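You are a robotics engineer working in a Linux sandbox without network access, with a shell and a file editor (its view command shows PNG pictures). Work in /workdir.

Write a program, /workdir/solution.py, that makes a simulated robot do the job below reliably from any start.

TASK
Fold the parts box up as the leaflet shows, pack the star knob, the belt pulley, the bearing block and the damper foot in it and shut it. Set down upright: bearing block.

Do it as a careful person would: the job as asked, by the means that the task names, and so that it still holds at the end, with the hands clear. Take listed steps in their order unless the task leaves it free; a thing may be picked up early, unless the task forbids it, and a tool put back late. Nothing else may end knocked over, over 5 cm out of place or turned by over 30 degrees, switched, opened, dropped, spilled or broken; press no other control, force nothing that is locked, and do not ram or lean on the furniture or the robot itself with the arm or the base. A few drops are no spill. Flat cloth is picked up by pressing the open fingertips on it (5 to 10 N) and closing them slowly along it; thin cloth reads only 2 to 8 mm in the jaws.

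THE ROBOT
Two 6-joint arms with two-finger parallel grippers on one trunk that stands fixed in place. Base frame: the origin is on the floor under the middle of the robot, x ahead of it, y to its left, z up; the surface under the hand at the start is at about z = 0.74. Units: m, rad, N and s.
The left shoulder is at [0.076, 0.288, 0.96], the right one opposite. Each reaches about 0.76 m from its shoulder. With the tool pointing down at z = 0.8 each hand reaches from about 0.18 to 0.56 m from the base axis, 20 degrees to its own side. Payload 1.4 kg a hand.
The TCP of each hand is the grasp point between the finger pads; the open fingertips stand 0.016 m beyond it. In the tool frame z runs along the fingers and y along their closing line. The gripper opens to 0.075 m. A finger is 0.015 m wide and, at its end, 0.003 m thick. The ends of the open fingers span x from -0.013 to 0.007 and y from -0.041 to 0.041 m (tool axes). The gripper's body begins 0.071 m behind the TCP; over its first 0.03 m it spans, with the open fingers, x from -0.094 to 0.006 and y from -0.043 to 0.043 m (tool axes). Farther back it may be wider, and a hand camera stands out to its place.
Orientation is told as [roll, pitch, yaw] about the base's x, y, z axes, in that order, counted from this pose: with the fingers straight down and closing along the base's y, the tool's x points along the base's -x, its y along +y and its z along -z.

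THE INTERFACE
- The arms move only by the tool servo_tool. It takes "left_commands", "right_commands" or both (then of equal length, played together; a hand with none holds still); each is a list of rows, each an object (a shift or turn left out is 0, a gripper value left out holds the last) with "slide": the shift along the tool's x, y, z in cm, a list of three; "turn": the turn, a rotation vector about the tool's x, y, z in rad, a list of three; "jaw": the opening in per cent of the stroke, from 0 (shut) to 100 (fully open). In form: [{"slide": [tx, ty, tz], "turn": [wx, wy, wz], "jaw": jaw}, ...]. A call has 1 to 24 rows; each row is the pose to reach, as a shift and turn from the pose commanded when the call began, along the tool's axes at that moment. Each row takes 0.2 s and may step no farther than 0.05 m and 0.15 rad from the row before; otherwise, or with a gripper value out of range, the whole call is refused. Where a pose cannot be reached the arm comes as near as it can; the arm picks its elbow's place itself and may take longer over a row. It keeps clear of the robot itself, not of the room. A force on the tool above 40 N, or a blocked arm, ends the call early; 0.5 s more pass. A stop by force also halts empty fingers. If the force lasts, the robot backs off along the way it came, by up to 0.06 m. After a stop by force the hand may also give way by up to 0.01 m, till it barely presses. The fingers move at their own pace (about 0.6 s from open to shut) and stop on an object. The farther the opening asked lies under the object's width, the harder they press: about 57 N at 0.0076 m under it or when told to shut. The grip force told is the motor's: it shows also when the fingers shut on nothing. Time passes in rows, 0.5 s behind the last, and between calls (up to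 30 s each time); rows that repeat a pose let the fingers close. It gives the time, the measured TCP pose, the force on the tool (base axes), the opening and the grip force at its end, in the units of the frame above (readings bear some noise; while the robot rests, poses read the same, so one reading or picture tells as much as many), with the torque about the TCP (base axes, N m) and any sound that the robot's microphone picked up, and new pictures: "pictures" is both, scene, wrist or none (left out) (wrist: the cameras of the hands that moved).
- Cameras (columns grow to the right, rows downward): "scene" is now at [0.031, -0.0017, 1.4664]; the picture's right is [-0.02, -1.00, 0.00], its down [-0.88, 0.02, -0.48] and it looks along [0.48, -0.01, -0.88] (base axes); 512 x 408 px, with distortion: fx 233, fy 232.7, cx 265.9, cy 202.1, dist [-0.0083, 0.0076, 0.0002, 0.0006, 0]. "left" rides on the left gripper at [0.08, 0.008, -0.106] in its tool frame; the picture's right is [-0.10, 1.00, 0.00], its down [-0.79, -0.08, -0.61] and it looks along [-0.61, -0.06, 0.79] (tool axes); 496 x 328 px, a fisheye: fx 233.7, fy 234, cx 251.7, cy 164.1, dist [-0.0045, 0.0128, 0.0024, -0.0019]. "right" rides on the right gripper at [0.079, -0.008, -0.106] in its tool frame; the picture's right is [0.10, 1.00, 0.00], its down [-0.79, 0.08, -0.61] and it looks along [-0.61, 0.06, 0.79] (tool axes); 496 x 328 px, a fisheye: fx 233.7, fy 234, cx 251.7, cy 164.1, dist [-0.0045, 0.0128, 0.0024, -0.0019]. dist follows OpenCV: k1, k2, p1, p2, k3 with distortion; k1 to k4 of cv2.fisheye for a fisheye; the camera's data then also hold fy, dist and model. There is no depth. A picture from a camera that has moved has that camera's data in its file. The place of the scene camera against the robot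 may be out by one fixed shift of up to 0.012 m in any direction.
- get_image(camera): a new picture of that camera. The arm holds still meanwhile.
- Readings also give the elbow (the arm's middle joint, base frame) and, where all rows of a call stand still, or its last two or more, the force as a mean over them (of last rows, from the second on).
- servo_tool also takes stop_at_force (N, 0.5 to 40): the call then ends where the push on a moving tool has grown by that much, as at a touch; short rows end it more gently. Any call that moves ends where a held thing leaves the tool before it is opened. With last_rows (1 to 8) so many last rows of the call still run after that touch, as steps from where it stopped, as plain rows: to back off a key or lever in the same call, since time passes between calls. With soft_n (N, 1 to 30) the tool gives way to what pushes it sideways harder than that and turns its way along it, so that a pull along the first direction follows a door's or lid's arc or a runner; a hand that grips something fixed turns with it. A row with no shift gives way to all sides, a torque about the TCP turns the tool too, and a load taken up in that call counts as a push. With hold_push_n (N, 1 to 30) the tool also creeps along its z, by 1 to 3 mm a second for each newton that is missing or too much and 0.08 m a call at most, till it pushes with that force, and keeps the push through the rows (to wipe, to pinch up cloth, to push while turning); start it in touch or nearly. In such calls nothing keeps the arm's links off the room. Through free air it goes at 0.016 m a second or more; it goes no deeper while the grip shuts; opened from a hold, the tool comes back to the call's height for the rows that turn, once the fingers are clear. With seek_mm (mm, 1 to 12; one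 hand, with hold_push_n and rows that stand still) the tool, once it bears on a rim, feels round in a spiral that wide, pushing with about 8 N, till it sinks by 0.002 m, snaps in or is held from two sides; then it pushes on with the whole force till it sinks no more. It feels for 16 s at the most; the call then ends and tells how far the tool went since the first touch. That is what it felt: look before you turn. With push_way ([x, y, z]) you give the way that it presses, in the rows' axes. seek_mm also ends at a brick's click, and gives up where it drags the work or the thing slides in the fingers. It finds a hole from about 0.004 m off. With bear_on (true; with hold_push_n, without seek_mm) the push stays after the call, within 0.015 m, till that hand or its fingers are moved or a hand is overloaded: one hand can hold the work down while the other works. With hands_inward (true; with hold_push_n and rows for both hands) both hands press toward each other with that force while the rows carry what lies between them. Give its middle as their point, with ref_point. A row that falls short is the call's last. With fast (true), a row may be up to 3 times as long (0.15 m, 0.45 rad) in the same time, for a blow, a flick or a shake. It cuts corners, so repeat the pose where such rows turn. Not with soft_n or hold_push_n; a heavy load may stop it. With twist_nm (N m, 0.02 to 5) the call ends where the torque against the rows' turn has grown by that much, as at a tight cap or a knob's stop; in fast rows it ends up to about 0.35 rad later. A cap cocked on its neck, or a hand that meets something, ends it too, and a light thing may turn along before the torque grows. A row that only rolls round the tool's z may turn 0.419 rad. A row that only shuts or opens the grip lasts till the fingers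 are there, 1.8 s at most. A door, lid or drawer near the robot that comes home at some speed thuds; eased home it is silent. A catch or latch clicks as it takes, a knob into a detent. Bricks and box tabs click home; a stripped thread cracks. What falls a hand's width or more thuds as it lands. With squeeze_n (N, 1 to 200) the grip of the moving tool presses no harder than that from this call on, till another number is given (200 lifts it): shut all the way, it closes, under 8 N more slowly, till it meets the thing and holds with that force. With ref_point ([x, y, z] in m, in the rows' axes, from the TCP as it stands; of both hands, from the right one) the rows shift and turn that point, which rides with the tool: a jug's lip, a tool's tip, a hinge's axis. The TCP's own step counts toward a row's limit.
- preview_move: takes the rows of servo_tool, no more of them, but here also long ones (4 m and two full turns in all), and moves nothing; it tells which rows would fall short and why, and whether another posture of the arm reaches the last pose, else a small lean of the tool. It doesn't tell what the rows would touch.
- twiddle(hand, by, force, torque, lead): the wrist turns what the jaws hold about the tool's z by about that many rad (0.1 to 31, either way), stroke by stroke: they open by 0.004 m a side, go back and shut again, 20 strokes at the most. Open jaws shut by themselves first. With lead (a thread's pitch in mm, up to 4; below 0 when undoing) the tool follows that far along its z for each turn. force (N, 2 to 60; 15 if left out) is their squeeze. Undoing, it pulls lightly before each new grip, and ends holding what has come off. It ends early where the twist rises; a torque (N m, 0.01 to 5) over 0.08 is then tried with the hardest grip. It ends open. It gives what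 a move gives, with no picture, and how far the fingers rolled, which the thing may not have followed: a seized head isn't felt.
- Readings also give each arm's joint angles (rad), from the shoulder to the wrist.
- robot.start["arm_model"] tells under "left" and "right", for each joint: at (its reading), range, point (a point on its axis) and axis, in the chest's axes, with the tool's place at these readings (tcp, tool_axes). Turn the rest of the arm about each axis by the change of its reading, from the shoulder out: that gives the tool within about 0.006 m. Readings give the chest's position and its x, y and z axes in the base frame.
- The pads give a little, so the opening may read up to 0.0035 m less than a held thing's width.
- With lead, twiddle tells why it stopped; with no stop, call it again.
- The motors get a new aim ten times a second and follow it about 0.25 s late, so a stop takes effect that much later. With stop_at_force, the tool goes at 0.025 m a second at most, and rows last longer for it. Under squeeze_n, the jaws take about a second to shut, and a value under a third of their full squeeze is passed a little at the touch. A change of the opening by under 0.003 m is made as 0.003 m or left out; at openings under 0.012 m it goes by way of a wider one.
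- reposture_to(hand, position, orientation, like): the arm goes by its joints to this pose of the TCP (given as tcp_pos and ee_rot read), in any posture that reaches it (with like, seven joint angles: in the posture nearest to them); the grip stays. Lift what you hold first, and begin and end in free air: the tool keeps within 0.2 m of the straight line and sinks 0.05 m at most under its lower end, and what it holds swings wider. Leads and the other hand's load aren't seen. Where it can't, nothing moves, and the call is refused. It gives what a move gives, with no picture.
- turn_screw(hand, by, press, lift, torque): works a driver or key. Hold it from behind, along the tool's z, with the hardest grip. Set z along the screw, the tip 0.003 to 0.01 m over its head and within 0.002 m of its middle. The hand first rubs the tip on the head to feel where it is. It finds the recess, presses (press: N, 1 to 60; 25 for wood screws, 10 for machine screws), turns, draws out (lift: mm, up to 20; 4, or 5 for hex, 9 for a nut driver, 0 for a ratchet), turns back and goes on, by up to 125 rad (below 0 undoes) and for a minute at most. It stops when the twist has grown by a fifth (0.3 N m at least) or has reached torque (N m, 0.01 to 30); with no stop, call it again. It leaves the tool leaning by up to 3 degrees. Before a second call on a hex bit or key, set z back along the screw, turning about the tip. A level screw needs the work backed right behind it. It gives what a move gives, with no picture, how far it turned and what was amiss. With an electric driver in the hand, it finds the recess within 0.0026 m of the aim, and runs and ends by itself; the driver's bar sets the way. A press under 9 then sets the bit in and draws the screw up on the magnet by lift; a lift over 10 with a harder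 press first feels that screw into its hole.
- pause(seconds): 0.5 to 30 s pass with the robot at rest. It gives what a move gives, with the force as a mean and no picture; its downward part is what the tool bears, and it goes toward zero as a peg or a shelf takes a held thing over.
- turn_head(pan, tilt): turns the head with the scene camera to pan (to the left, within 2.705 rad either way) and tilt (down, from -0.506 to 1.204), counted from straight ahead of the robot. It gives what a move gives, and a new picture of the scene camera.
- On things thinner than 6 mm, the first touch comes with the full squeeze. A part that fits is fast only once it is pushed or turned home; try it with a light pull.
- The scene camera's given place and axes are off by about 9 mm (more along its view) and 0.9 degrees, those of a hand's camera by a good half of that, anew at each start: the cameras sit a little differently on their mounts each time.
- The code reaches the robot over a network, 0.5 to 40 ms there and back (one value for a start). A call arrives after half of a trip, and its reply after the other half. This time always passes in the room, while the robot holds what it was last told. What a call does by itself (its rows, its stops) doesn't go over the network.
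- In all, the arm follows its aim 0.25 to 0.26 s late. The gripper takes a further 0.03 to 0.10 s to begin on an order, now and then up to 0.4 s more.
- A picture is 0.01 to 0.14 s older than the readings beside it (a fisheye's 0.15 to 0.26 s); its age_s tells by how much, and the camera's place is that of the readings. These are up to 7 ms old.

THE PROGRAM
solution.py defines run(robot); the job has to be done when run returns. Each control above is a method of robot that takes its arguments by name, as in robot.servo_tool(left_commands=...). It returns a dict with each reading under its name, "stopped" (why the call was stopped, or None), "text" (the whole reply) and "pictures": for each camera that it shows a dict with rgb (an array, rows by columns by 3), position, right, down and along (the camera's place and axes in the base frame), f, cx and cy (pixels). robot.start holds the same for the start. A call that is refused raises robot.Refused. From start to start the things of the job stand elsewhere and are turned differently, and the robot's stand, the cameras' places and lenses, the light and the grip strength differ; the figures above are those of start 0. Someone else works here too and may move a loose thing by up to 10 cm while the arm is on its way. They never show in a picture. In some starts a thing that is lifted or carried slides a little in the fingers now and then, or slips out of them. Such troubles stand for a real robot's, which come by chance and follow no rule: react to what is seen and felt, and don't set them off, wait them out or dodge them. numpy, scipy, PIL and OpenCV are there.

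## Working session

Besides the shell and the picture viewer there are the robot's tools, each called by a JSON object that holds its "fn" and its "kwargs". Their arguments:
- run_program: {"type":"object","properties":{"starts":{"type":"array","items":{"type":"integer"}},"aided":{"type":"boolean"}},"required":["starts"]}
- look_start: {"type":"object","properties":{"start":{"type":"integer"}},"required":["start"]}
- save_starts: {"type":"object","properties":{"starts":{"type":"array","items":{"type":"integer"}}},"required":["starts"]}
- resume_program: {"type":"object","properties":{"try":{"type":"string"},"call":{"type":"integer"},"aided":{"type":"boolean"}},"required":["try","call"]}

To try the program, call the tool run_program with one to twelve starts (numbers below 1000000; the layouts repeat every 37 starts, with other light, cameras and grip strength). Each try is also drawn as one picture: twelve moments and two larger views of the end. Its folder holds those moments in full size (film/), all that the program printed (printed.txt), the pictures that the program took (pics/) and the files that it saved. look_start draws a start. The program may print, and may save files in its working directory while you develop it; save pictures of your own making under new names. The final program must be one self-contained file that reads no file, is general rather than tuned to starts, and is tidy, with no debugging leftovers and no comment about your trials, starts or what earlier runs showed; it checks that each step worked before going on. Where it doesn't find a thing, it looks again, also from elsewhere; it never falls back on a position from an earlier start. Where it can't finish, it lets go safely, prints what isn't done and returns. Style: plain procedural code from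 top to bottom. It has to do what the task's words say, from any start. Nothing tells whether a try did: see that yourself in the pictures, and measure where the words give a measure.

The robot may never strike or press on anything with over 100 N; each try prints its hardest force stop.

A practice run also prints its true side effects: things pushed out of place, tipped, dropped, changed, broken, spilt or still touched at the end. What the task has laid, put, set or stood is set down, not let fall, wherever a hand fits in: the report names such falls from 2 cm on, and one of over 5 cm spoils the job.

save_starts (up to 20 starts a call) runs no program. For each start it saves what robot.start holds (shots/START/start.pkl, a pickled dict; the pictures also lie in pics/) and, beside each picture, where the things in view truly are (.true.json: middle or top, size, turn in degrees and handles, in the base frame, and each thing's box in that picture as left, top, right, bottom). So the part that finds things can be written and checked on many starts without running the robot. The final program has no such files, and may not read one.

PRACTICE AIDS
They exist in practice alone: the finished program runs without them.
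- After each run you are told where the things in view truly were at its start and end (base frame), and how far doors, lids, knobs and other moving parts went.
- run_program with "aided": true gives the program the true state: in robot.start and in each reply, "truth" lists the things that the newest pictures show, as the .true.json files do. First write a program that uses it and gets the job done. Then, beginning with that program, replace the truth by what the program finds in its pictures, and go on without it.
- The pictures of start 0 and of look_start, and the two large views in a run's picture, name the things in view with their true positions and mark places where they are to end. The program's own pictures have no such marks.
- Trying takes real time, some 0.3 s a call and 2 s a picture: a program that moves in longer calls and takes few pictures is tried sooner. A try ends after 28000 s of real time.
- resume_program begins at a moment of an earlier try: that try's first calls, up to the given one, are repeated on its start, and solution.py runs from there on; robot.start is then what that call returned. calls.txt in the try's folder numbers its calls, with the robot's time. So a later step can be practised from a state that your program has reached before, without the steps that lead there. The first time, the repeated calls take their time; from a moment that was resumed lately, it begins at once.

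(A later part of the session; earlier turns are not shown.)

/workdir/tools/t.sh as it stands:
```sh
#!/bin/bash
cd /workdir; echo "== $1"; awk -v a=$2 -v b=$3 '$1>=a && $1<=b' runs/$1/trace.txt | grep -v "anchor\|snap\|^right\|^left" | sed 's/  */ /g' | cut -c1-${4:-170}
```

{"fn": "run_program", "kwargs": {"starts": [123,99,100,104,107,109], "aided": true}}

```text
start 123: the program ran to its end; ended at 862 s after 372 calls; force stops 0; side effects: none; picture: runs/118_start123/film.png
truly, at the start (base frame, m): parts box middle [0.401, 0.052, 0.741], turned -96.0 degrees; star knob middle [0.515, -0.158, 0.756], turned -102.0 degrees; parts box inside top [0.403, 0.051, 0.743], turned -96.0 degrees; belt pulley middle [0.5, -0.228, 0.755], turned -102.0 degrees; bearing block middle [0.611, -0.178, 0.758], turned -12.0 degrees; damper foot middle [0.596, -0.249, 0.756], turned -102.0 degrees; parts box wall top middle [0.284, 0.065, 0.741], turned to -0.0 degrees (shut 90.0, open 0.0); parts box inner wall middle [0.26, 0.068, 0.741], turned to -0.0 degrees (shut 90.0, open 0.0); parts box front wall middle [0.309, 0.062, 0.741], turned to -0.0 degrees (shut 90.0, open 0.0); parts box right front ear middle [0.295, -0.045, 0.741], turned to -0.0 degrees (shut 90.0, open 0.0); parts box right side middle [0.389, -0.056, 0.741], turned to 0.0 degrees (shut 90.0, open 0.0); parts box left front ear middle [0.319, 0.17, 0.741], turned to -0.0 degrees (shut 90.0, open 0.0); blue t-shirt middle [0.488, -0.449, 0.777], its own corners (two of the hem, then the upper outer ends) [[0.464, -0.478, 0.745], [0.475, -0.419, 0.745], [0.458, -0.36, 0.745], [0.534, -0.495, 0.745]], the middle of its top edge [0.502, -0.422, 0.804], 19% lying open; shirt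 basket middle [0.48, -0.44, 0.77], turned -90.0 degrees; parts box left side middle [0.413, 0.159, 0.741], turned to 0.0 degrees (shut 90.0, open 0.0); parts box back wall middle [0.494, 0.041, 0.741], turned to -0.0 degrees (shut 90.0, open 0.0)
truly, at the end (base frame, m): parts box inside top [0.39, 0.077, 0.743], turned -87.0 degrees; folded blue t-shirt middle [0.455, 0.495, 0.771], turned -89.0 degrees; blue t-shirt middle [0.488, -0.449, 0.777], its own corners (two of the hem, then the upper outer ends) [[0.464, -0.478, 0.745], [0.475, -0.419, 0.745], [0.458, -0.36, 0.745], [0.534, -0.495, 0.745]], the middle of its top edge [0.502, -0.422, 0.804], 19% lying open; folded blue t-shirt middle [0.465, 0.499, 0.75], turned -91.0 degrees; shirt basket middle [0.48, -0.44, 0.77], turned -90.0 degrees; parts box left side middle [0.384, 0.163, 0.763], turned to 90.8 degrees (shut 90.0, open 0.0); parts box left lid wing middle [0.387, 0.16, 0.765], turned to 87.6 degrees (shut 90.0, open 0.0); parts box wall top middle [0.32, 0.074, 0.785], turned to 89.7 degrees (shut 90.0, open 0.0)
truly, parts that move: parts box wall top turns from 90 (shut) to 0 (open) degrees: -0 at the start, -0 to 97.8 on the way, 89.7 at the end; parts box inner wall turns from 90 (shut) to 0 (open) degrees: -0 at the start, -0 to 104.3 on the way, 89.3 at the end; parts box front wall turns from 90 (shut) to 0 (open) degrees: -0 at the start, -0 to 90.7 on the way, 89.3 at the end; parts box right front ear turns from 90 (shut) to 0 (open) degrees: -0 at the start, -21.4 to 150.7 on the way, 89.5 at the end; parts box right side turns from 90 (shut) to 0 (open) degrees: 0 at the start, 0 to 143.7 on the way, 89.7 at the end; parts box left front ear turns from 90 (shut) to 0 (open) degrees: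 -0 at the start, -67.7 to 145.1 on the way, 89.6 at the end; parts box left side turns from 90 (shut) to 0 (open) degrees: 0 at the start, 0 to 157.5 on the way, 90.8 at the end; parts box back wall turns from 90 (shut) to 0 (open) degrees: -0 at the start, -0.8 to 90.6 on the way, 90 at the end
drag [-1  1 -1]; err [-2.8 -4.  -1. ] edge 254 taken -120
61:; 72:RS13; 83:LS12; 92:LS91 LBE-33(-15) LFE-33; 101:RS84 RBE-8(-15) RFE-8; 112:RS74 RFE89; 123:LS83 LFE85; 138:RS84 LS89 FW21; 159:RS89 FW89 IW88 WT91; 175:LBE87; 190:RBE85; 237:LFE90 BW39 LW60 RW61 FL67; 261:bea r36 [-1 -1] ; 283:bel r12 [3 0] ; 305:dam r28 [3 2] ; 324:sta r0 [1 2] ; 328:; 340:; 371:BW96 LID93(87) LW88 RW88(93) FL87(99); The box is folded, packed and shut.

start 99: the program ran to its end; ended at 919 s after 390 calls; force stops 0; side effects: none; picture: runs/118_start99/film.png
truly, at the start (base frame, m): parts box middle [0.3, 0.133, 0.741], turned -104.0 degrees; star knob middle [0.305, -0.094, 0.756], turned -96.0 degrees; parts box inside top [0.302, 0.133, 0.743], turned -104.0 degrees; belt pulley middle [0.298, -0.166, 0.755], turned -96.0 degrees; bearing block middle [0.403, -0.103, 0.758], turned -6.0 degrees; damper foot middle [0.396, -0.175, 0.756], turned -96.0 degrees; parts box right side middle [0.274, 0.028, 0.741], turned to 0.0 degrees (shut 90.0, open 0.0); order tray middle [0.352, -0.135, 0.747], turned -96.0 degrees; parts box right front ear middle [0.182, 0.051, 0.741], turned to -0.0 degrees (shut 90.0, open 0.0); parts box right back ear middle [0.364, 0.006, 0.741], turned to 0.0 degrees (shut 90.0, open 0.0); parts box front wall middle [0.21, 0.156, 0.741], turned to -0.0 degrees (shut 90.0, open 0.0); parts box wall top middle [0.186, 0.162, 0.741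], turned to -0.0 degrees (shut 90.0, open 0.0); parts box back wall middle [0.391, 0.111, 0.741], turned to -0.0 degrees (shut 90.0, open 0.0); parts box inner wall middle [0.162, 0.167, 0.741], turned to -0.0 degrees (shut 90.0, open 0.0); blue t-shirt middle [0.388, -0.399, 0.777], its own corners (two of the hem, then the upper outer ends) [[0.364, -0.428, 0.745], [0.375, -0.369, 0.745], [0.358, -0.31, 0.745], [0.434, -0.445, 0.745]], the middle of its top edge [0.402, -0.372, 0.804], 19% lying open; shirt basket middle [0.38, -0.39, 0.77], turned -90.0 degrees
truly, at the end (base frame, m): parts box inside top [0.384, 0.078, 0.743], turned -85.0 degrees; folded blue t-shirt middle [0.355, 0.545, 0.771], turned -89.0 degrees; blue t-shirt middle [0.388, -0.399, 0.777], its own corners (two of the hem, then the upper outer ends) [[0.364, -0.428, 0.745], [0.375, -0.369, 0.745], [0.358, -0.31, 0.745], [0.434, -0.445, 0.745]], the middle of its top edge [0.402, -0.372, 0.804], 19% lying open; shirt basket middle [0.38, -0.39, 0.77], turned -90.0 degrees; folded blue t-shirt middle [0.365, 0.549, 0.75], turned -91.0 degrees; parts box left side middle [0.374, 0.164, 0.763], turned to 89.4 degrees (shut 90.0, open 0.0); parts box left lid wing middle [0.377, 0.16, 0.766], turned to 87.4 degrees (shut 90.0, open 0.0); order tray middle [0.352, -0.135, 0.747], turned -96.0 degrees; box leaflet middle [0.633, 0.464, 0.873], turned -88.0 degrees
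truly, parts that move: parts box right side turns from 90 (shut) to 0 (open) degrees: 0 at the start, 0 to 145.8 on the way, 89.6 at the end; parts box right front ear turns from 90 (shut) to 0 (open) degrees: -0 at the start, -27.3 to 153.1 on the way, 89.5 at the end; parts box right back ear turns from 90 (shut) to 0 (open) degrees: 0 at the start, -27.2 to 147.2 on the way, 89.6 at the end; parts box front wall turns from 90 (shut) to 0 (open) degrees: -0 at the start, -0 to 90.8 on the way, 89.3 at the end; parts box wall top turns from 90 (shut) to 0 (open) degrees: -0 at the start, -0 to 96 on the way, 89 at the end; parts box back wall turns from 90 (shut) to 0 (open) degrees: -0 at the start, -0.9 to 90.6 on the way, 90.2 at the end; parts box inner wall turns from 90 (shut) to 0 (open) degrees: -0 at the start, -0 to 108.8 on the way, 90.1 at the end; parts box left front ear turns from 90 (shut) to 0 (open) degrees: -0 at the start, -29 to 143.8 on the way, 89.5 at the end
miss r 2; drag [-18  10  -2]; drag [-10   6   2]; err [ 6.4 -6.5 -1.5] edge 200 taken -57
69:; 80:; 91:RS14; 102:LS12; 111:LS86 LBE-13 LFE-13; 120:RS85 RBE-11 RFE-11; 131:RS76 RFE90; 142:LS76 LFE84; 157:RS85 LS86 FW21; 175:LFE90 FW89 IW88 WT91; 190:LBE86; 205:RBE86; 252:LS92 BW38 LW62 RW61 FL66; 273:sta l0 [ 2 -1] ; 296:bel l36 [ 5 -2] ; 318:dam r36 [ 1 -3] ; 342:bea l28 [0 1] ; 346:; 358:; 389:BW90 LID92 LW87 RW88(96) FL88; The box is folded, packed and shut.

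start 100: the program ran to its end; ended at 1028 s after 410 calls; force stops 0; side effects: order box on the floor; picture: runs/118_start100/film.png
truly, at the start (base frame, m): parts box middle [0.417, 0.265, 0.741], turned -94.0 degrees; star knob middle [0.544, 0.052, 0.756], turned 179.0 degrees; parts box inside top [0.419, 0.265, 0.743], turned -94.0 degrees; belt pulley middle [0.472, 0.053, 0.755], turned 179.0 degrees; bearing block middle [0.542, -0.046, 0.758], turned -91.0 degrees; damper foot middle [0.47, -0.045, 0.756], turned 179.0 degrees; parts box front wall middle [0.324, 0.272, 0.741], turned to -0.0 degrees (shut 90.0, open 0.0); parts box wall top middle [0.3, 0.273, 0.741], turned to -0.0 degrees (shut 90.0, open 0.0); parts box inner wall middle [0.275, 0.275, 0.741], turned to -0.0 degrees (shut 90.0, open 0.0); parts box right front ear middle [0.315, 0.164, 0.741], turned to -0.0 degrees (shut 90.0, open 0.0); parts box right side middle [0.41, 0.157, 0.741], turned to 0.0 degrees (shut 90.0, open 0.0); parts box left front ear middle [0.33, 0.379, 0.741], turned to -0.0 degrees (shut 90.0, open 0.0); parts box left side middle [0.425, 0.373, 0.741], turned to 0.0 degrees (shut 90.0, open 0.0); parts box back wall middle [0.511, 0.258, 0.741], turned to -0.0 degrees (shut 90.0, open 0.0); parts box right back ear middle [0.502, 0.15, 0.741], turned to 0.0 degrees (shut 90.0, open 0.0); blue t-shirt middle [0.488, -0.249, 0.777], its own corners (two of the hem, then the upper outer ends) [[0.464, -0.278, 0.745], [0.475, -0.219, 0.745], [0.458, -0.16, 0.745], [0.534, -0.295, 0.745]], the middle of its top edge [0.502, -0.222, 0.804], 19% lying open
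truly, at the end (base frame, m): parts box middle [0.206, 0.27, 0.047], turned -67.0 degrees; star knob middle [0.356, 0.343, 0.035], turned 136.0 degrees; parts box inside top [0.208, 0.27, 0.047], turned -67.0 degrees; belt pulley middle [0.251, 0.307, 0.023], turned -65.0 degrees; bearing block middle [0.378, 0.276, 0.028], turned 1.0 degrees; damper foot middle [0.289, 0.289, 0.015], turned 176.0 degrees; folded blue t-shirt middle [0.455, 0.695, 0.771], turned -89.0 degrees; blue t-shirt middle [0.488, -0.249, 0.777], its own corners (two of the hem, then the upper outer ends) [[0.464, -0.278, 0.745], [0.475, -0.219, 0.745], [0.458, -0.16, 0.745], [0.534, -0.295, 0.745]], the middle of its top edge [0.502, -0.222, 0.804], 19% lying open; folded blue t-shirt middle [0.465, 0.699, 0.75], turned -91.0 degrees; shirt basket middle [0.48, -0.24, 0.77], turned -90.0 degrees
truly, parts that move: parts box front wall turns from 90 (shut) to 0 (open) degrees: -0 at the start, -0 to 92 on the way, 89.3 at the end; parts box wall top turns from 90 (shut) to 0 (open) degrees: -0 at the start, -0 to 90 on the way, 88.1 at the end; parts box inner wall turns from 90 (shut) to 0 (open) degrees: -0 at the start, -0 to 109.1 on the way, 89.1 at the end; parts box right front ear turns from 90 (shut) to 0 (open) degrees: -0 at the start, -15.5 to 148.1 on the way, 89.5 at the end; parts box right side turns from 90 (shut) to 0 (open) degrees: 0 at the start, 0 to 141.6 on the way, 89 at the end; parts box left front ear turns from 90 (shut) to 0 (open) degrees: -0 at the start, -30.2 to 137.5 on the way, 89.5 at the end; parts box left side turns from 90 (shut) to 0 (open) degrees: 0 at the start, 0 to 147.1 on the way, 89.8 at the end; parts box back wall turns from 90 (shut) to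 0 (open) degrees: -0 at the start, -0.8 to 90.7 on the way, 64 at the end
drag [5 2 0]; miss r 7; err [ 0.8 -2.4  0. ] edge 265 taken 99
59:; 70:RS14; 81:RS18 LS11; 90:LS86 LBE-13 LFE-13; 99:RS83; 110:RS76 RFE86; 121:LS77 LFE80; 136:RS83 LS86 FW18; 157:RS89 LFE90 FW89 IW89 WT90; 172:LBE87; 187:RBE87; 234:LS92 BW40 LW59 RW62 FL69; 266:dam l20 [ 1 -3] ; packing: the bearing block has moved
305:bea l28 [1 1] ; 324:bel l0 [-1 -2] ; 346:sta l36 [-3 -5] ; 350:; 362:; 393:RBE95 BW90 LID89 LW2 RW90 FL90 d[105 -68 -11] E[ 283 -130  -34] s-0.31; 399:RW61 FL69 d[104 -76 -10] E[ 283 -138  -33] s-0.31; 405:RW90 d[101 -96  -9] E[ 279 -157  -32] s-0.29; Stopped, as the box was not recognised. Not done: shutting.

start 104: the program ran to its end; ended at 867 s after 372 calls; force stops 0; side effects: none; picture: runs/118_start104/film.png
truly, at the start (base frame, m): parts box middle [0.445, 0.286, 0.741], turned -89.0 degrees; star knob middle [0.511, -0.051, 0.756], turned 70.0 degrees; parts box inside top [0.447, 0.286, 0.743], turned -89.0 degrees; belt pulley middle [0.535, 0.017, 0.755], turned 70.0 degrees; bearing block middle [0.419, -0.018, 0.758], turned 160.0 degrees; damper foot middle [0.443, 0.05, 0.756], turned 70.0 degrees; blue t-shirt middle [0.438, -0.249, 0.777], its own corners (two of the hem, then the upper outer ends) [[0.414, -0.278, 0.745], [0.425, -0.219, 0.745], [0.408, -0.16, 0.745], [0.484, -0.295, 0.745]], the middle of its top edge [0.452, -0.222, 0.804], 19% lying open; parts box right front ear middle [0.352, 0.176, 0.741], turned to -0.0 degrees (shut 90.0, open 0.0); parts box inner wall middle [0.303, 0.283, 0.741], turned to 0.0 degrees (shut 90.0, open 0.0); parts box wall top middle [0.327, 0.284, 0.741], turned to -0.0 degrees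 (shut 90.0, open 0.0); shirt basket middle [0.43, -0.24, 0.77], turned -90.0 degrees; parts box front wall middle [0.352, 0.284, 0.741], turned to -0.0 degrees (shut 90.0, open 0.0); parts box right side middle [0.447, 0.177, 0.741], turned to 0.0 degrees (shut 90.0, open 0.0); parts box left front ear middle [0.348, 0.392, 0.741], turned to -0.0 degrees (shut 90.0, open 0.0); parts box right back ear middle [0.54, 0.179, 0.741], turned to 0.0 degrees (shut 90.0, open 0.0); parts box left side middle [0.444, 0.394, 0.741], turned to 0.0 degrees (shut 90.0, open 0.0)
truly, at the end (base frame, m): parts box inside top [0.386, 0.202, 0.743], turned -89.0 degrees; parts box left side middle [0.382, 0.288, 0.763], turned to 90.0 degrees (shut 90.0, open 0.0); parts box left lid wing middle [0.385, 0.285, 0.766], turned to 87.5 degrees (shut 90.0, open 0.0); parts box wall top middle [0.316, 0.2, 0.785], turned to 89.8 degrees (shut 90.0, open 0.0); parts box front wall middle [0.312, 0.2, 0.763], turned to 89.3 degrees (shut 90.0, open 0.0); parts box lid flap middle [0.323, 0.2, 0.763], turned to 89.0 degrees (shut 90.0, open 0.0); folded blue t-shirt middle [0.405, 0.695, 0.771], turned -89.0 degrees; parts box lid middle [0.389, 0.202, 0.782], turned to 91.4 degrees (shut 90.0, open 0.0); blue t-shirt middle [0.438, -0.249, 0.777], its own corners (two of the hem, then the upper outer ends) [[0.414, -0.278, 0.745], [0.425, -0.219, 0.745], [0.408, -0.16, 0.745], [0.484, -0.295, 0.745]], the middle of its top edge [0.452, -0.222, 0.804], 19% lying open; folded blue t-shirt middle [0.415, 0.699, 0.75], turned -91.0 degrees; shirt basket middle [0.43, -0.24, 0.77], turned -90.0 degrees; parts box back wall middle [0.456, 0.203, 0.763], turned to 90.5 degrees (shut 90.0,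 open 0.0); parts box right lid wing middle [0.389, 0.119, 0.766], turned to 87.4 degrees (shut 90.0, open 0.0); parts box right side middle [0.386, 0.115, 0.763], turned to 89.3 degrees (shut 90.0, open 0.0)
truly, parts that move: parts box right front ear turns from 90 (shut) to 0 (open) degrees: -0 at the start, -27.7 to 148.4 on the way, 89.5 at the end; parts box inner wall turns from 90 (shut) to 0 (open) degrees: 0 at the start, 0 to 103.8 on the way, 89.2 at the end; parts box wall top turns from 90 (shut) to 0 (open) degrees: -0 at the start, -0 to 97.7 on the way, 89.8 at the end; parts box front wall turns from 90 (shut) to 0 (open) degrees: -0 at the start, -0 to 90.8 on the way, 89.3 at the end; parts box right side turns from 90 (shut) to 0 (open) degrees: 0 at the start, 0 to 146 on the way, 89.3 at the end; parts box left front ear turns from 90 (shut) to 0 (open) degrees: -0 at the start, -31.4 to 142.5 on the way, 89.5 at the end; parts box right back ear turns from 90 (shut) to 0 (open) degrees: 0 at the start, -27.7 to 142.4 on the way, 90 at the end; parts box left side turns from 90 (shut) to 0 (open) degrees: 0 at the start, 0 to 147.4 on the way, 90 at the end
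drag [11  0 -2]; miss r 7; err [-6.4  3.   0.7] edge 202 taken 96
59:; 70:RS14; 81:RS18 LS11; 90:LS86 LBE-14 LFE-14; 99:RS85 RBE-12 RFE-12; 110:RS76 RFE87; 121:LS75 LFE84; 136:RS85 LS86 FW22; 157:LFE90 FW89 IW88 WT91; 172:LBE88; 187:RBE83(90); 234:LS92 BW37 LW58 RW62 FL66; 258:sta l28 [-4 -8] ; 280:bel l28 [ 1 -3] ; 302:dam l0 [-3 -1] ; 324:bea l12 [-2 -3] ; 328:; 340:; 371:RBE90 BW90 LID91 LW88 RW87(93) FL89; The box is folded, packed and shut.

start 107: the program ran to its end; ended at 863 s after 377 calls; force stops 0; side effects: none; picture: runs/118_start107/film.png
truly, at the start (base frame, m): parts box middle [0.462, 0.176, 0.741], turned -115.0 degrees; star knob middle [0.487, -0.077, 0.756], turned -94.0 degrees; parts box inside top [0.463, 0.175, 0.743], turned -115.0 degrees; belt pulley middle [0.482, -0.148, 0.755], turned -94.0 degrees; bearing block middle [0.585, -0.084, 0.758], turned -4.0 degrees; damper foot middle [0.579, -0.156, 0.756], turned -94.0 degrees; parts box right front ear middle [0.33, 0.119, 0.741], turned to -0.0 degrees (shut 90.0, open 0.0); parts box right side middle [0.416, 0.078, 0.741], turned to 0.0 degrees (shut 90.0, open 0.0); parts box front wall middle [0.377, 0.215, 0.741], turned to -0.0 degrees (shut 90.0, open 0.0); parts box wall top middle [0.355, 0.226, 0.741], turned to -0.0 degrees (shut 90.0, open 0.0); parts box inner wall middle [0.333, 0.236, 0.741], turned to 0.0 degrees (shut 90.0, open 0.0); parts box right back ear middle [0.5, 0.039, 0.741], turned to 0.0 degrees (shut 90.0, open 0.0); parts box back wall middle [0.546, 0.136, 0.741], turned to -0.0 degrees (shut 90.0, open 0.0); parts box left front ear middle [0.421, 0.314, 0.741], turned to -0.0 degrees (shut 90.0, open 0.0); parts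 box left side middle [0.508, 0.274, 0.741], turned to 0.0 degrees (shut 90.0, open 0.0); parts box right lid wing middle [0.587, 0.009, 0.741], turned to 0.0 degrees (shut 90.0, open 0.0)
truly, at the end (base frame, m): parts box inside top [0.388, 0.078, 0.743], turned -86.0 degrees; folded blue t-shirt middle [0.455, 0.595, 0.771], turned -89.0 degrees; folded blue t-shirt middle [0.465, 0.599, 0.75], turned -91.0 degrees; blue t-shirt middle [0.488, -0.349, 0.777], its own corners (two of the hem, then the upper outer ends) [[0.464, -0.378, 0.745], [0.475, -0.319, 0.745], [0.458, -0.26, 0.745], [0.534, -0.395, 0.745]], the middle of its top edge [0.502, -0.322, 0.804], 19% lying open; shirt basket middle [0.48, -0.34, 0.77], turned -90.0 degrees; parts box left side middle [0.38, 0.164, 0.763], turned to 90.6 degrees (shut 90.0, open 0.0); parts box left lid wing middle [0.383, 0.161, 0.767], turned to 87.6 degrees (shut 90.0, open 0.0); parts box wall top middle [0.318, 0.074, 0.785], turned to 89.3 degrees (shut 90.0, open 0.0)
truly, parts that move: parts box right front ear turns from 90 (shut) to 0 (open) degrees: -0 at the start, -28.4 to 146.5 on the way, 89.5 at the end; parts box right side turns from 90 (shut) to 0 (open) degrees: 0 at the start, 0 to 146.8 on the way, 89.2 at the end; parts box front wall turns from 90 (shut) to 0 (open) degrees: -0 at the start, -0 to 90.7 on the way, 89.3 at the end; parts box wall top turns from 90 (shut) to 0 (open) degrees: -0 at the start, -0 to 97.4 on the way, 89.3 at the end; parts box inner wall turns from 90 (shut) to 0 (open) degrees: 0 at the start, 0 to 109.2 on the way, 89.8 at the end; parts box right back ear turns from 90 (shut) to 0 (open) degrees: 0 at the start, -28.4 to 144.7 on the way, 89.8 at the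 end; parts box back wall turns from 90 (shut) to 0 (open) degrees: -0 at the start, -0.9 to 90.6 on the way, 90.4 at the end; parts box left front ear turns from 90 (shut) to 0 (open) degrees: -0 at the start, -47.5 to 143.9 on the way, 89.6 at the end
drag [ 9  7 -2]; drag [4 0 1]; err [-4.   0.4  0. ] edge 262 taken -33
69:; 80:RS13; 91:LS12; 100:LS88 LBE-20(-15) LFE-20; 109:RS86 RBE-12 RFE-12; 120:RS77 RFE86; 131:LS78 LFE84; 146:RS86 LS88 FW21; 167:LFE90 FW89 IW88 WT91; 183:LBE86; 198:RBE85; 245:BW37 LID5 LW60 RW63 FL68; 266:bea r36 [ 0 -2] ; 285:bel r12 [ 0 -3] ; 304:sta r0 [ 4 -3] t41; 326:dam r28 [ 2 -3] ; 330:; 342:; 376:RBE90 BW90 LID91 LW88 RW87 FL89(99); The box is folded, packed and shut.

start 109: the program ran to its end; ended at 944 s after 403 calls; force stops 0; side effects: none; picture: runs/118_start109/film.png
truly, at the start (base frame, m): parts box middle [0.421, 0.138, 0.741], turned 5.0 degrees; star knob middle [0.275, -0.201, 0.756], turned 7.0 degrees; parts box inside top [0.42, 0.14, 0.743], turned 5.0 degrees; belt pulley middle [0.346, -0.192, 0.755], turned 7.0 degrees; bearing block middle [0.262, -0.104, 0.758], turned 97.0 degrees; damper foot middle [0.334, -0.095, 0.756], turned 7.0 degrees; parts box left front ear middle [0.321, 0.034, 0.741], turned to -0.0 degrees (shut 90.0, open 0.0); parts box left side middle [0.313, 0.129, 0.741], turned to 0.0 degrees (shut 90.0, open 0.0); order tray middle [0.304, -0.147, 0.747], turned 7.0 degrees; parts box front wall middle [0.429, 0.046, 0.741], turned to -0.0 degrees (shut 90.0, open 0.0); parts box wall top middle [0.431, 0.021, 0.741], turned to -0.0 degrees (shut 90.0, open 0.0); parts box inner wall middle [0.433, -0.004, 0.741], turned to 0.0 degrees (shut 90.0,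 open 0.0); parts box left back ear middle [0.305, 0.221, 0.741], turned to 0.0 degrees (shut 90.0, open 0.0); blue t-shirt middle [0.388, -0.399, 0.777], its own corners (two of the hem, then the upper outer ends) [[0.364, -0.428, 0.745], [0.375, -0.369, 0.745], [0.358, -0.31, 0.745], [0.434, -0.445, 0.745]], the middle of its top edge [0.402, -0.372, 0.804], 19% lying open; parts box back wall middle [0.412, 0.231, 0.741], turned to -0.0 degrees (shut 90.0, open 0.0); shirt basket middle [0.38, -0.39, 0.77], turned -90.0 degrees
truly, at the end (base frame, m): parts box inside top [0.389, 0.071, 0.743], turned -86.0 degrees; folded blue t-shirt middle [0.355, 0.545, 0.771], turned -89.0 degrees; blue t-shirt middle [0.388, -0.399, 0.777], its own corners (two of the hem, then the upper outer ends) [[0.364, -0.428, 0.745], [0.375, -0.369, 0.745], [0.358, -0.31, 0.745], [0.434, -0.445, 0.745]], the middle of its top edge [0.402, -0.372, 0.804], 19% lying open; shirt basket middle [0.38, -0.39, 0.77], turned -90.0 degrees; folded blue t-shirt middle [0.365, 0.549, 0.75], turned -91.0 degrees; order tray middle [0.303, -0.15, 0.747], turned 7.0 degrees; parts box left side middle [0.381, 0.157, 0.763], turned to 90.5 degrees (shut 90.0, open 0.0); parts box left lid wing middle [0.384, 0.154, 0.766], turned to 87.6 degrees (shut 90.0, open 0.0)
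truly, parts that move: parts box left front ear turns from 90 (shut) to 0 (open) degrees: -0 at the start, -60.3 to 144.5 on the way, 89.6 at the end; parts box left side turns from 90 (shut) to 0 (open) degrees: 0 at the start, 0 to 155.1 on the way, 90.5 at the end; parts box front wall turns from 90 (shut) to 0 (open) degrees: -0 at the start, -0 to 90.7 on the way, 89.3 at the end; parts box wall top turns from 90 (shut) to 0 (open) degrees: -0 at the start, -0 to 97.7 on the way, 88.8 at the end; parts box inner wall turns from 90 (shut) to 0 (open) degrees: 0 at the start, 0 to 109.1 on the way, 90.2 at the end; parts box left back ear turns from 90 (shut) to 0 (open) degrees: 0 at the start, -60.2 to 150.6 on the way, 89.7 at the end; parts box back wall turns from 90 (shut) to 0 (open) degrees: -0 at the start, -0.9 to 90.6 on the way, 90.3 at the end; parts box left lid wing turns from 90 (shut) to 0 (open) degrees: 0 at the start, 0 to 112.5 on the way, 87.6 at the end
miss l 0; miss l 1; miss l 2; miss l 3; drag [-23  15  25]; drag [-9  6  3]; err [-1.9 -2.7 -0.5] edge 182 taken -54
90:; 101:RS14; 112:LS12; 121:LS90 LBE-29(-15) LFE-29; 130:RS86(81) RBE-13 RFE-12; 141:RS77 RFE90; 152:LS81 LFE85; 167:RS86(81) LS90 FW20; 185:LFE90 FW89 IW88 WT91; 201:LBE89; 216:RBE86; 263:BW38 LW62 RW61 FL64; 291:bea r-20 [-3  3] ; 310:dam l12 [ 2 -3] ; 333:sta r0 [2 0] ; 355:bel r28 [0 0] ; 359:; 371:; 402:BW90 LID92 LW88 RW88 FL88; The box is folded, packed and shut.
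```

```bash
cd /workdir; tools/t.sh 118_start100 362 386 | cut -c1-190; tools/t.sh 118_start107 290 304 | cut -c1-170
```

```text
== 118_start100
363 travel<stand_lid:15 L[-59,-68,71] e-1,2,0 F0,-1,1 g26 R[116,177,26] e-1,-1,1 F1,-4,2 g0 
364 settle<stand_lid:16 L[-59,-68,71] e0,0,0 F0,0,-1 g26 
365 stand_lid:17 L[-37,-68,32] e1,-1,-0 F0,0,1 g26 
366 jaws<stand_lid:18 L[-37,-68,32] e1,-1,-1 F0,-1,0 g9 box d0,-2,1 
367 stand_lid:21 L[-37,-68,32] e0,-1,-1 F1,2,3 g9 R[66,177,26] e-2,1,2 F-2,3,-0 g0 box d0,-3,0 
368 settle<stand_lid:22 R[66,177,26] e1,0,-2 F2,-4,1 g0 box d0,-3,0 
369 stand_lid:25 R[75,35,138] e2,2,-4 F-2,5,0 g60 RBE90 LBE90 LID19 box d0,-3,1 t1 
370 stand_lid:26 R[75,9,143] e2,2,-5 F-2,2,3 g60 LID29 box d0,-3,0 
371 jaws<stand_lid:27 L[-37,-68,32] e-1,-3,-2 F0,1,-0 g26 box d0,-3,0 
372 stand_lid:28 L[-160,-75,80] e0,0,1 F2,-2,2 g0 BW91 FL59 box d-1,-2,-0 
373 wings_in:8 L[-77,26,121] e2,-1,1 F0,2,-0 g49 R[73,1,138] e2,-1,-5 F-2,4,1 g63 LID35 box d0,-3,-0 
374 settle<wings_in:9 L[-77,26,121] e1,0,1 F0,-1,0 g49 box d0,-3,-0 
375 wings_in:10 L[-68,13,112] e4,0,1 F1,-1,1 g33 R[64,-8,135] e-1,-1,-1 F-1,1,-1 g58 BW88 LID27 RW66 box d-10,-49,3 
376 wings_in:12 L[-69,-9,80] e11,8,10 F-1,0,9 g35 R[64,-36,96] e-2,4,3 F2,2,3 g58 RBE92 BW91 LID44 RW64 box d-10,-49,3 
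377 wings_in:13 L[-75,-10,76] e-3,1,-1 F0,2,-1 g43 R[70,-39,85] e3,0,-4 F2,-2,1 g60 RBE88 LBE88 BW64 LID24 RW61 box d-24,-126,-16 t4 
378 wings_in:14 L[-36,47,61] e-3,1,-3 F0,-2,1 g0 box d-24,-126,-16 t4 
379 wings_in:16 R[110,-89,115] e1,-2,-2 F2,-1,-1 g0 box d-62,-178,23 t39 thud 
380 flap_in:6 R[-15,-79,93] e1,0,-2 F1,0,1 g0 box d-62,-178,23 t39 
381 settle<flap_in:7 R[-15,-79,93] e-1,1,-1 F3,-2,1 g0 box d-62,-178,23 t39 
382 flap_in:8 L[-36,47,61] e-3,-11,-7 F0,2,1 g0 R[-15,-57,64] e0,13,5 F-2,1,-1 g0 box d-62,-178,23 t39 
383 flap_in:10 L[-36,44,53] e-10,-13,-13 F0,-1,1 g0 R[-15,-63,54] e2,14,4 F2,-1,1 g0 box d-62,-178,23 t39 
384 flap_in:12 R[-5,-90,67] e0,0,-2 F-3,2,-2 g0 box d-62,-178,23 t39 
385 travel<flap_in:13 R[68,-86,151] e0,0,0 F-4,2,0 g75 box d-62,-178,23 t39 
386 press_lid:1 L[-36,-22,59] e-3,0,-3 F0,1,1 g0 box d-62,-178,23 t39 
== 118_start107
290 settle<hand_picture:2 R[184,88,35] e0,0,-1 F-1,2,0 g62 box d-33,-16,10 
291 see star knob 1.00 [1. 0.2] 
292 take_part:23 R[184,88,12] e0,-1,1 F0,0,1 g54 box d-33,-16,10 
293 jaws<take_part:24 R[184,88,12] e0,-1,1 F0,0,2 g43 box d-33,-16,10 
293 plan star knob [ 34. 3. 285. 0. 15. 0.] [('star knob', 'right', 0)]
294 pack_part:5 R[184,88,71] e0,0,0 F0,0,-1 g43 box d-33,-16,10 
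295 travel<pack_part:6 R[41,-26,71] e0,-1,0 F0,0,1 g43 box d-33,-16,10 
296 settle<pack_part:7 R[41,-26,71] e1,0,0 F2,-4,-1 g43 box d-33,-16,10 
297 pack_part:8 R[41,-26,22] e1,-3,17 F1,-1,28 g43 box d-33,-16,10 
298 settle<pack_part:9 R[41,-26,22] e4,-8,-5 F-2,3,11 g41 LBE88 BW37 box d-25,-7,3 
299 pack_part:10 R[41,-26,10] e6,-8,-1 F0,0,14 g41 box d-24,-7,3 t2 
300 jaws<pack_part:15 R[41,-26,11] e6,-7,-8 F3,-3,5 g50 box d-24,-7,3 
301 pack_part:16 R[41,-26,81] e2,-1,-9 F-1,0,-2 g51 box d-24,-7,3 
302 jaws<pack_part:17 R[41,-26,81] e2,-1,-9 F-3,4,-1 g75 box d-24,-7,3 
303 settle<hand_picture:2 R[41,-26,81] e0,0,-1 F0,1,-1 g75 box d-24,-7,3 
304 see star knob 1.00 [-0. 7.6] 
```

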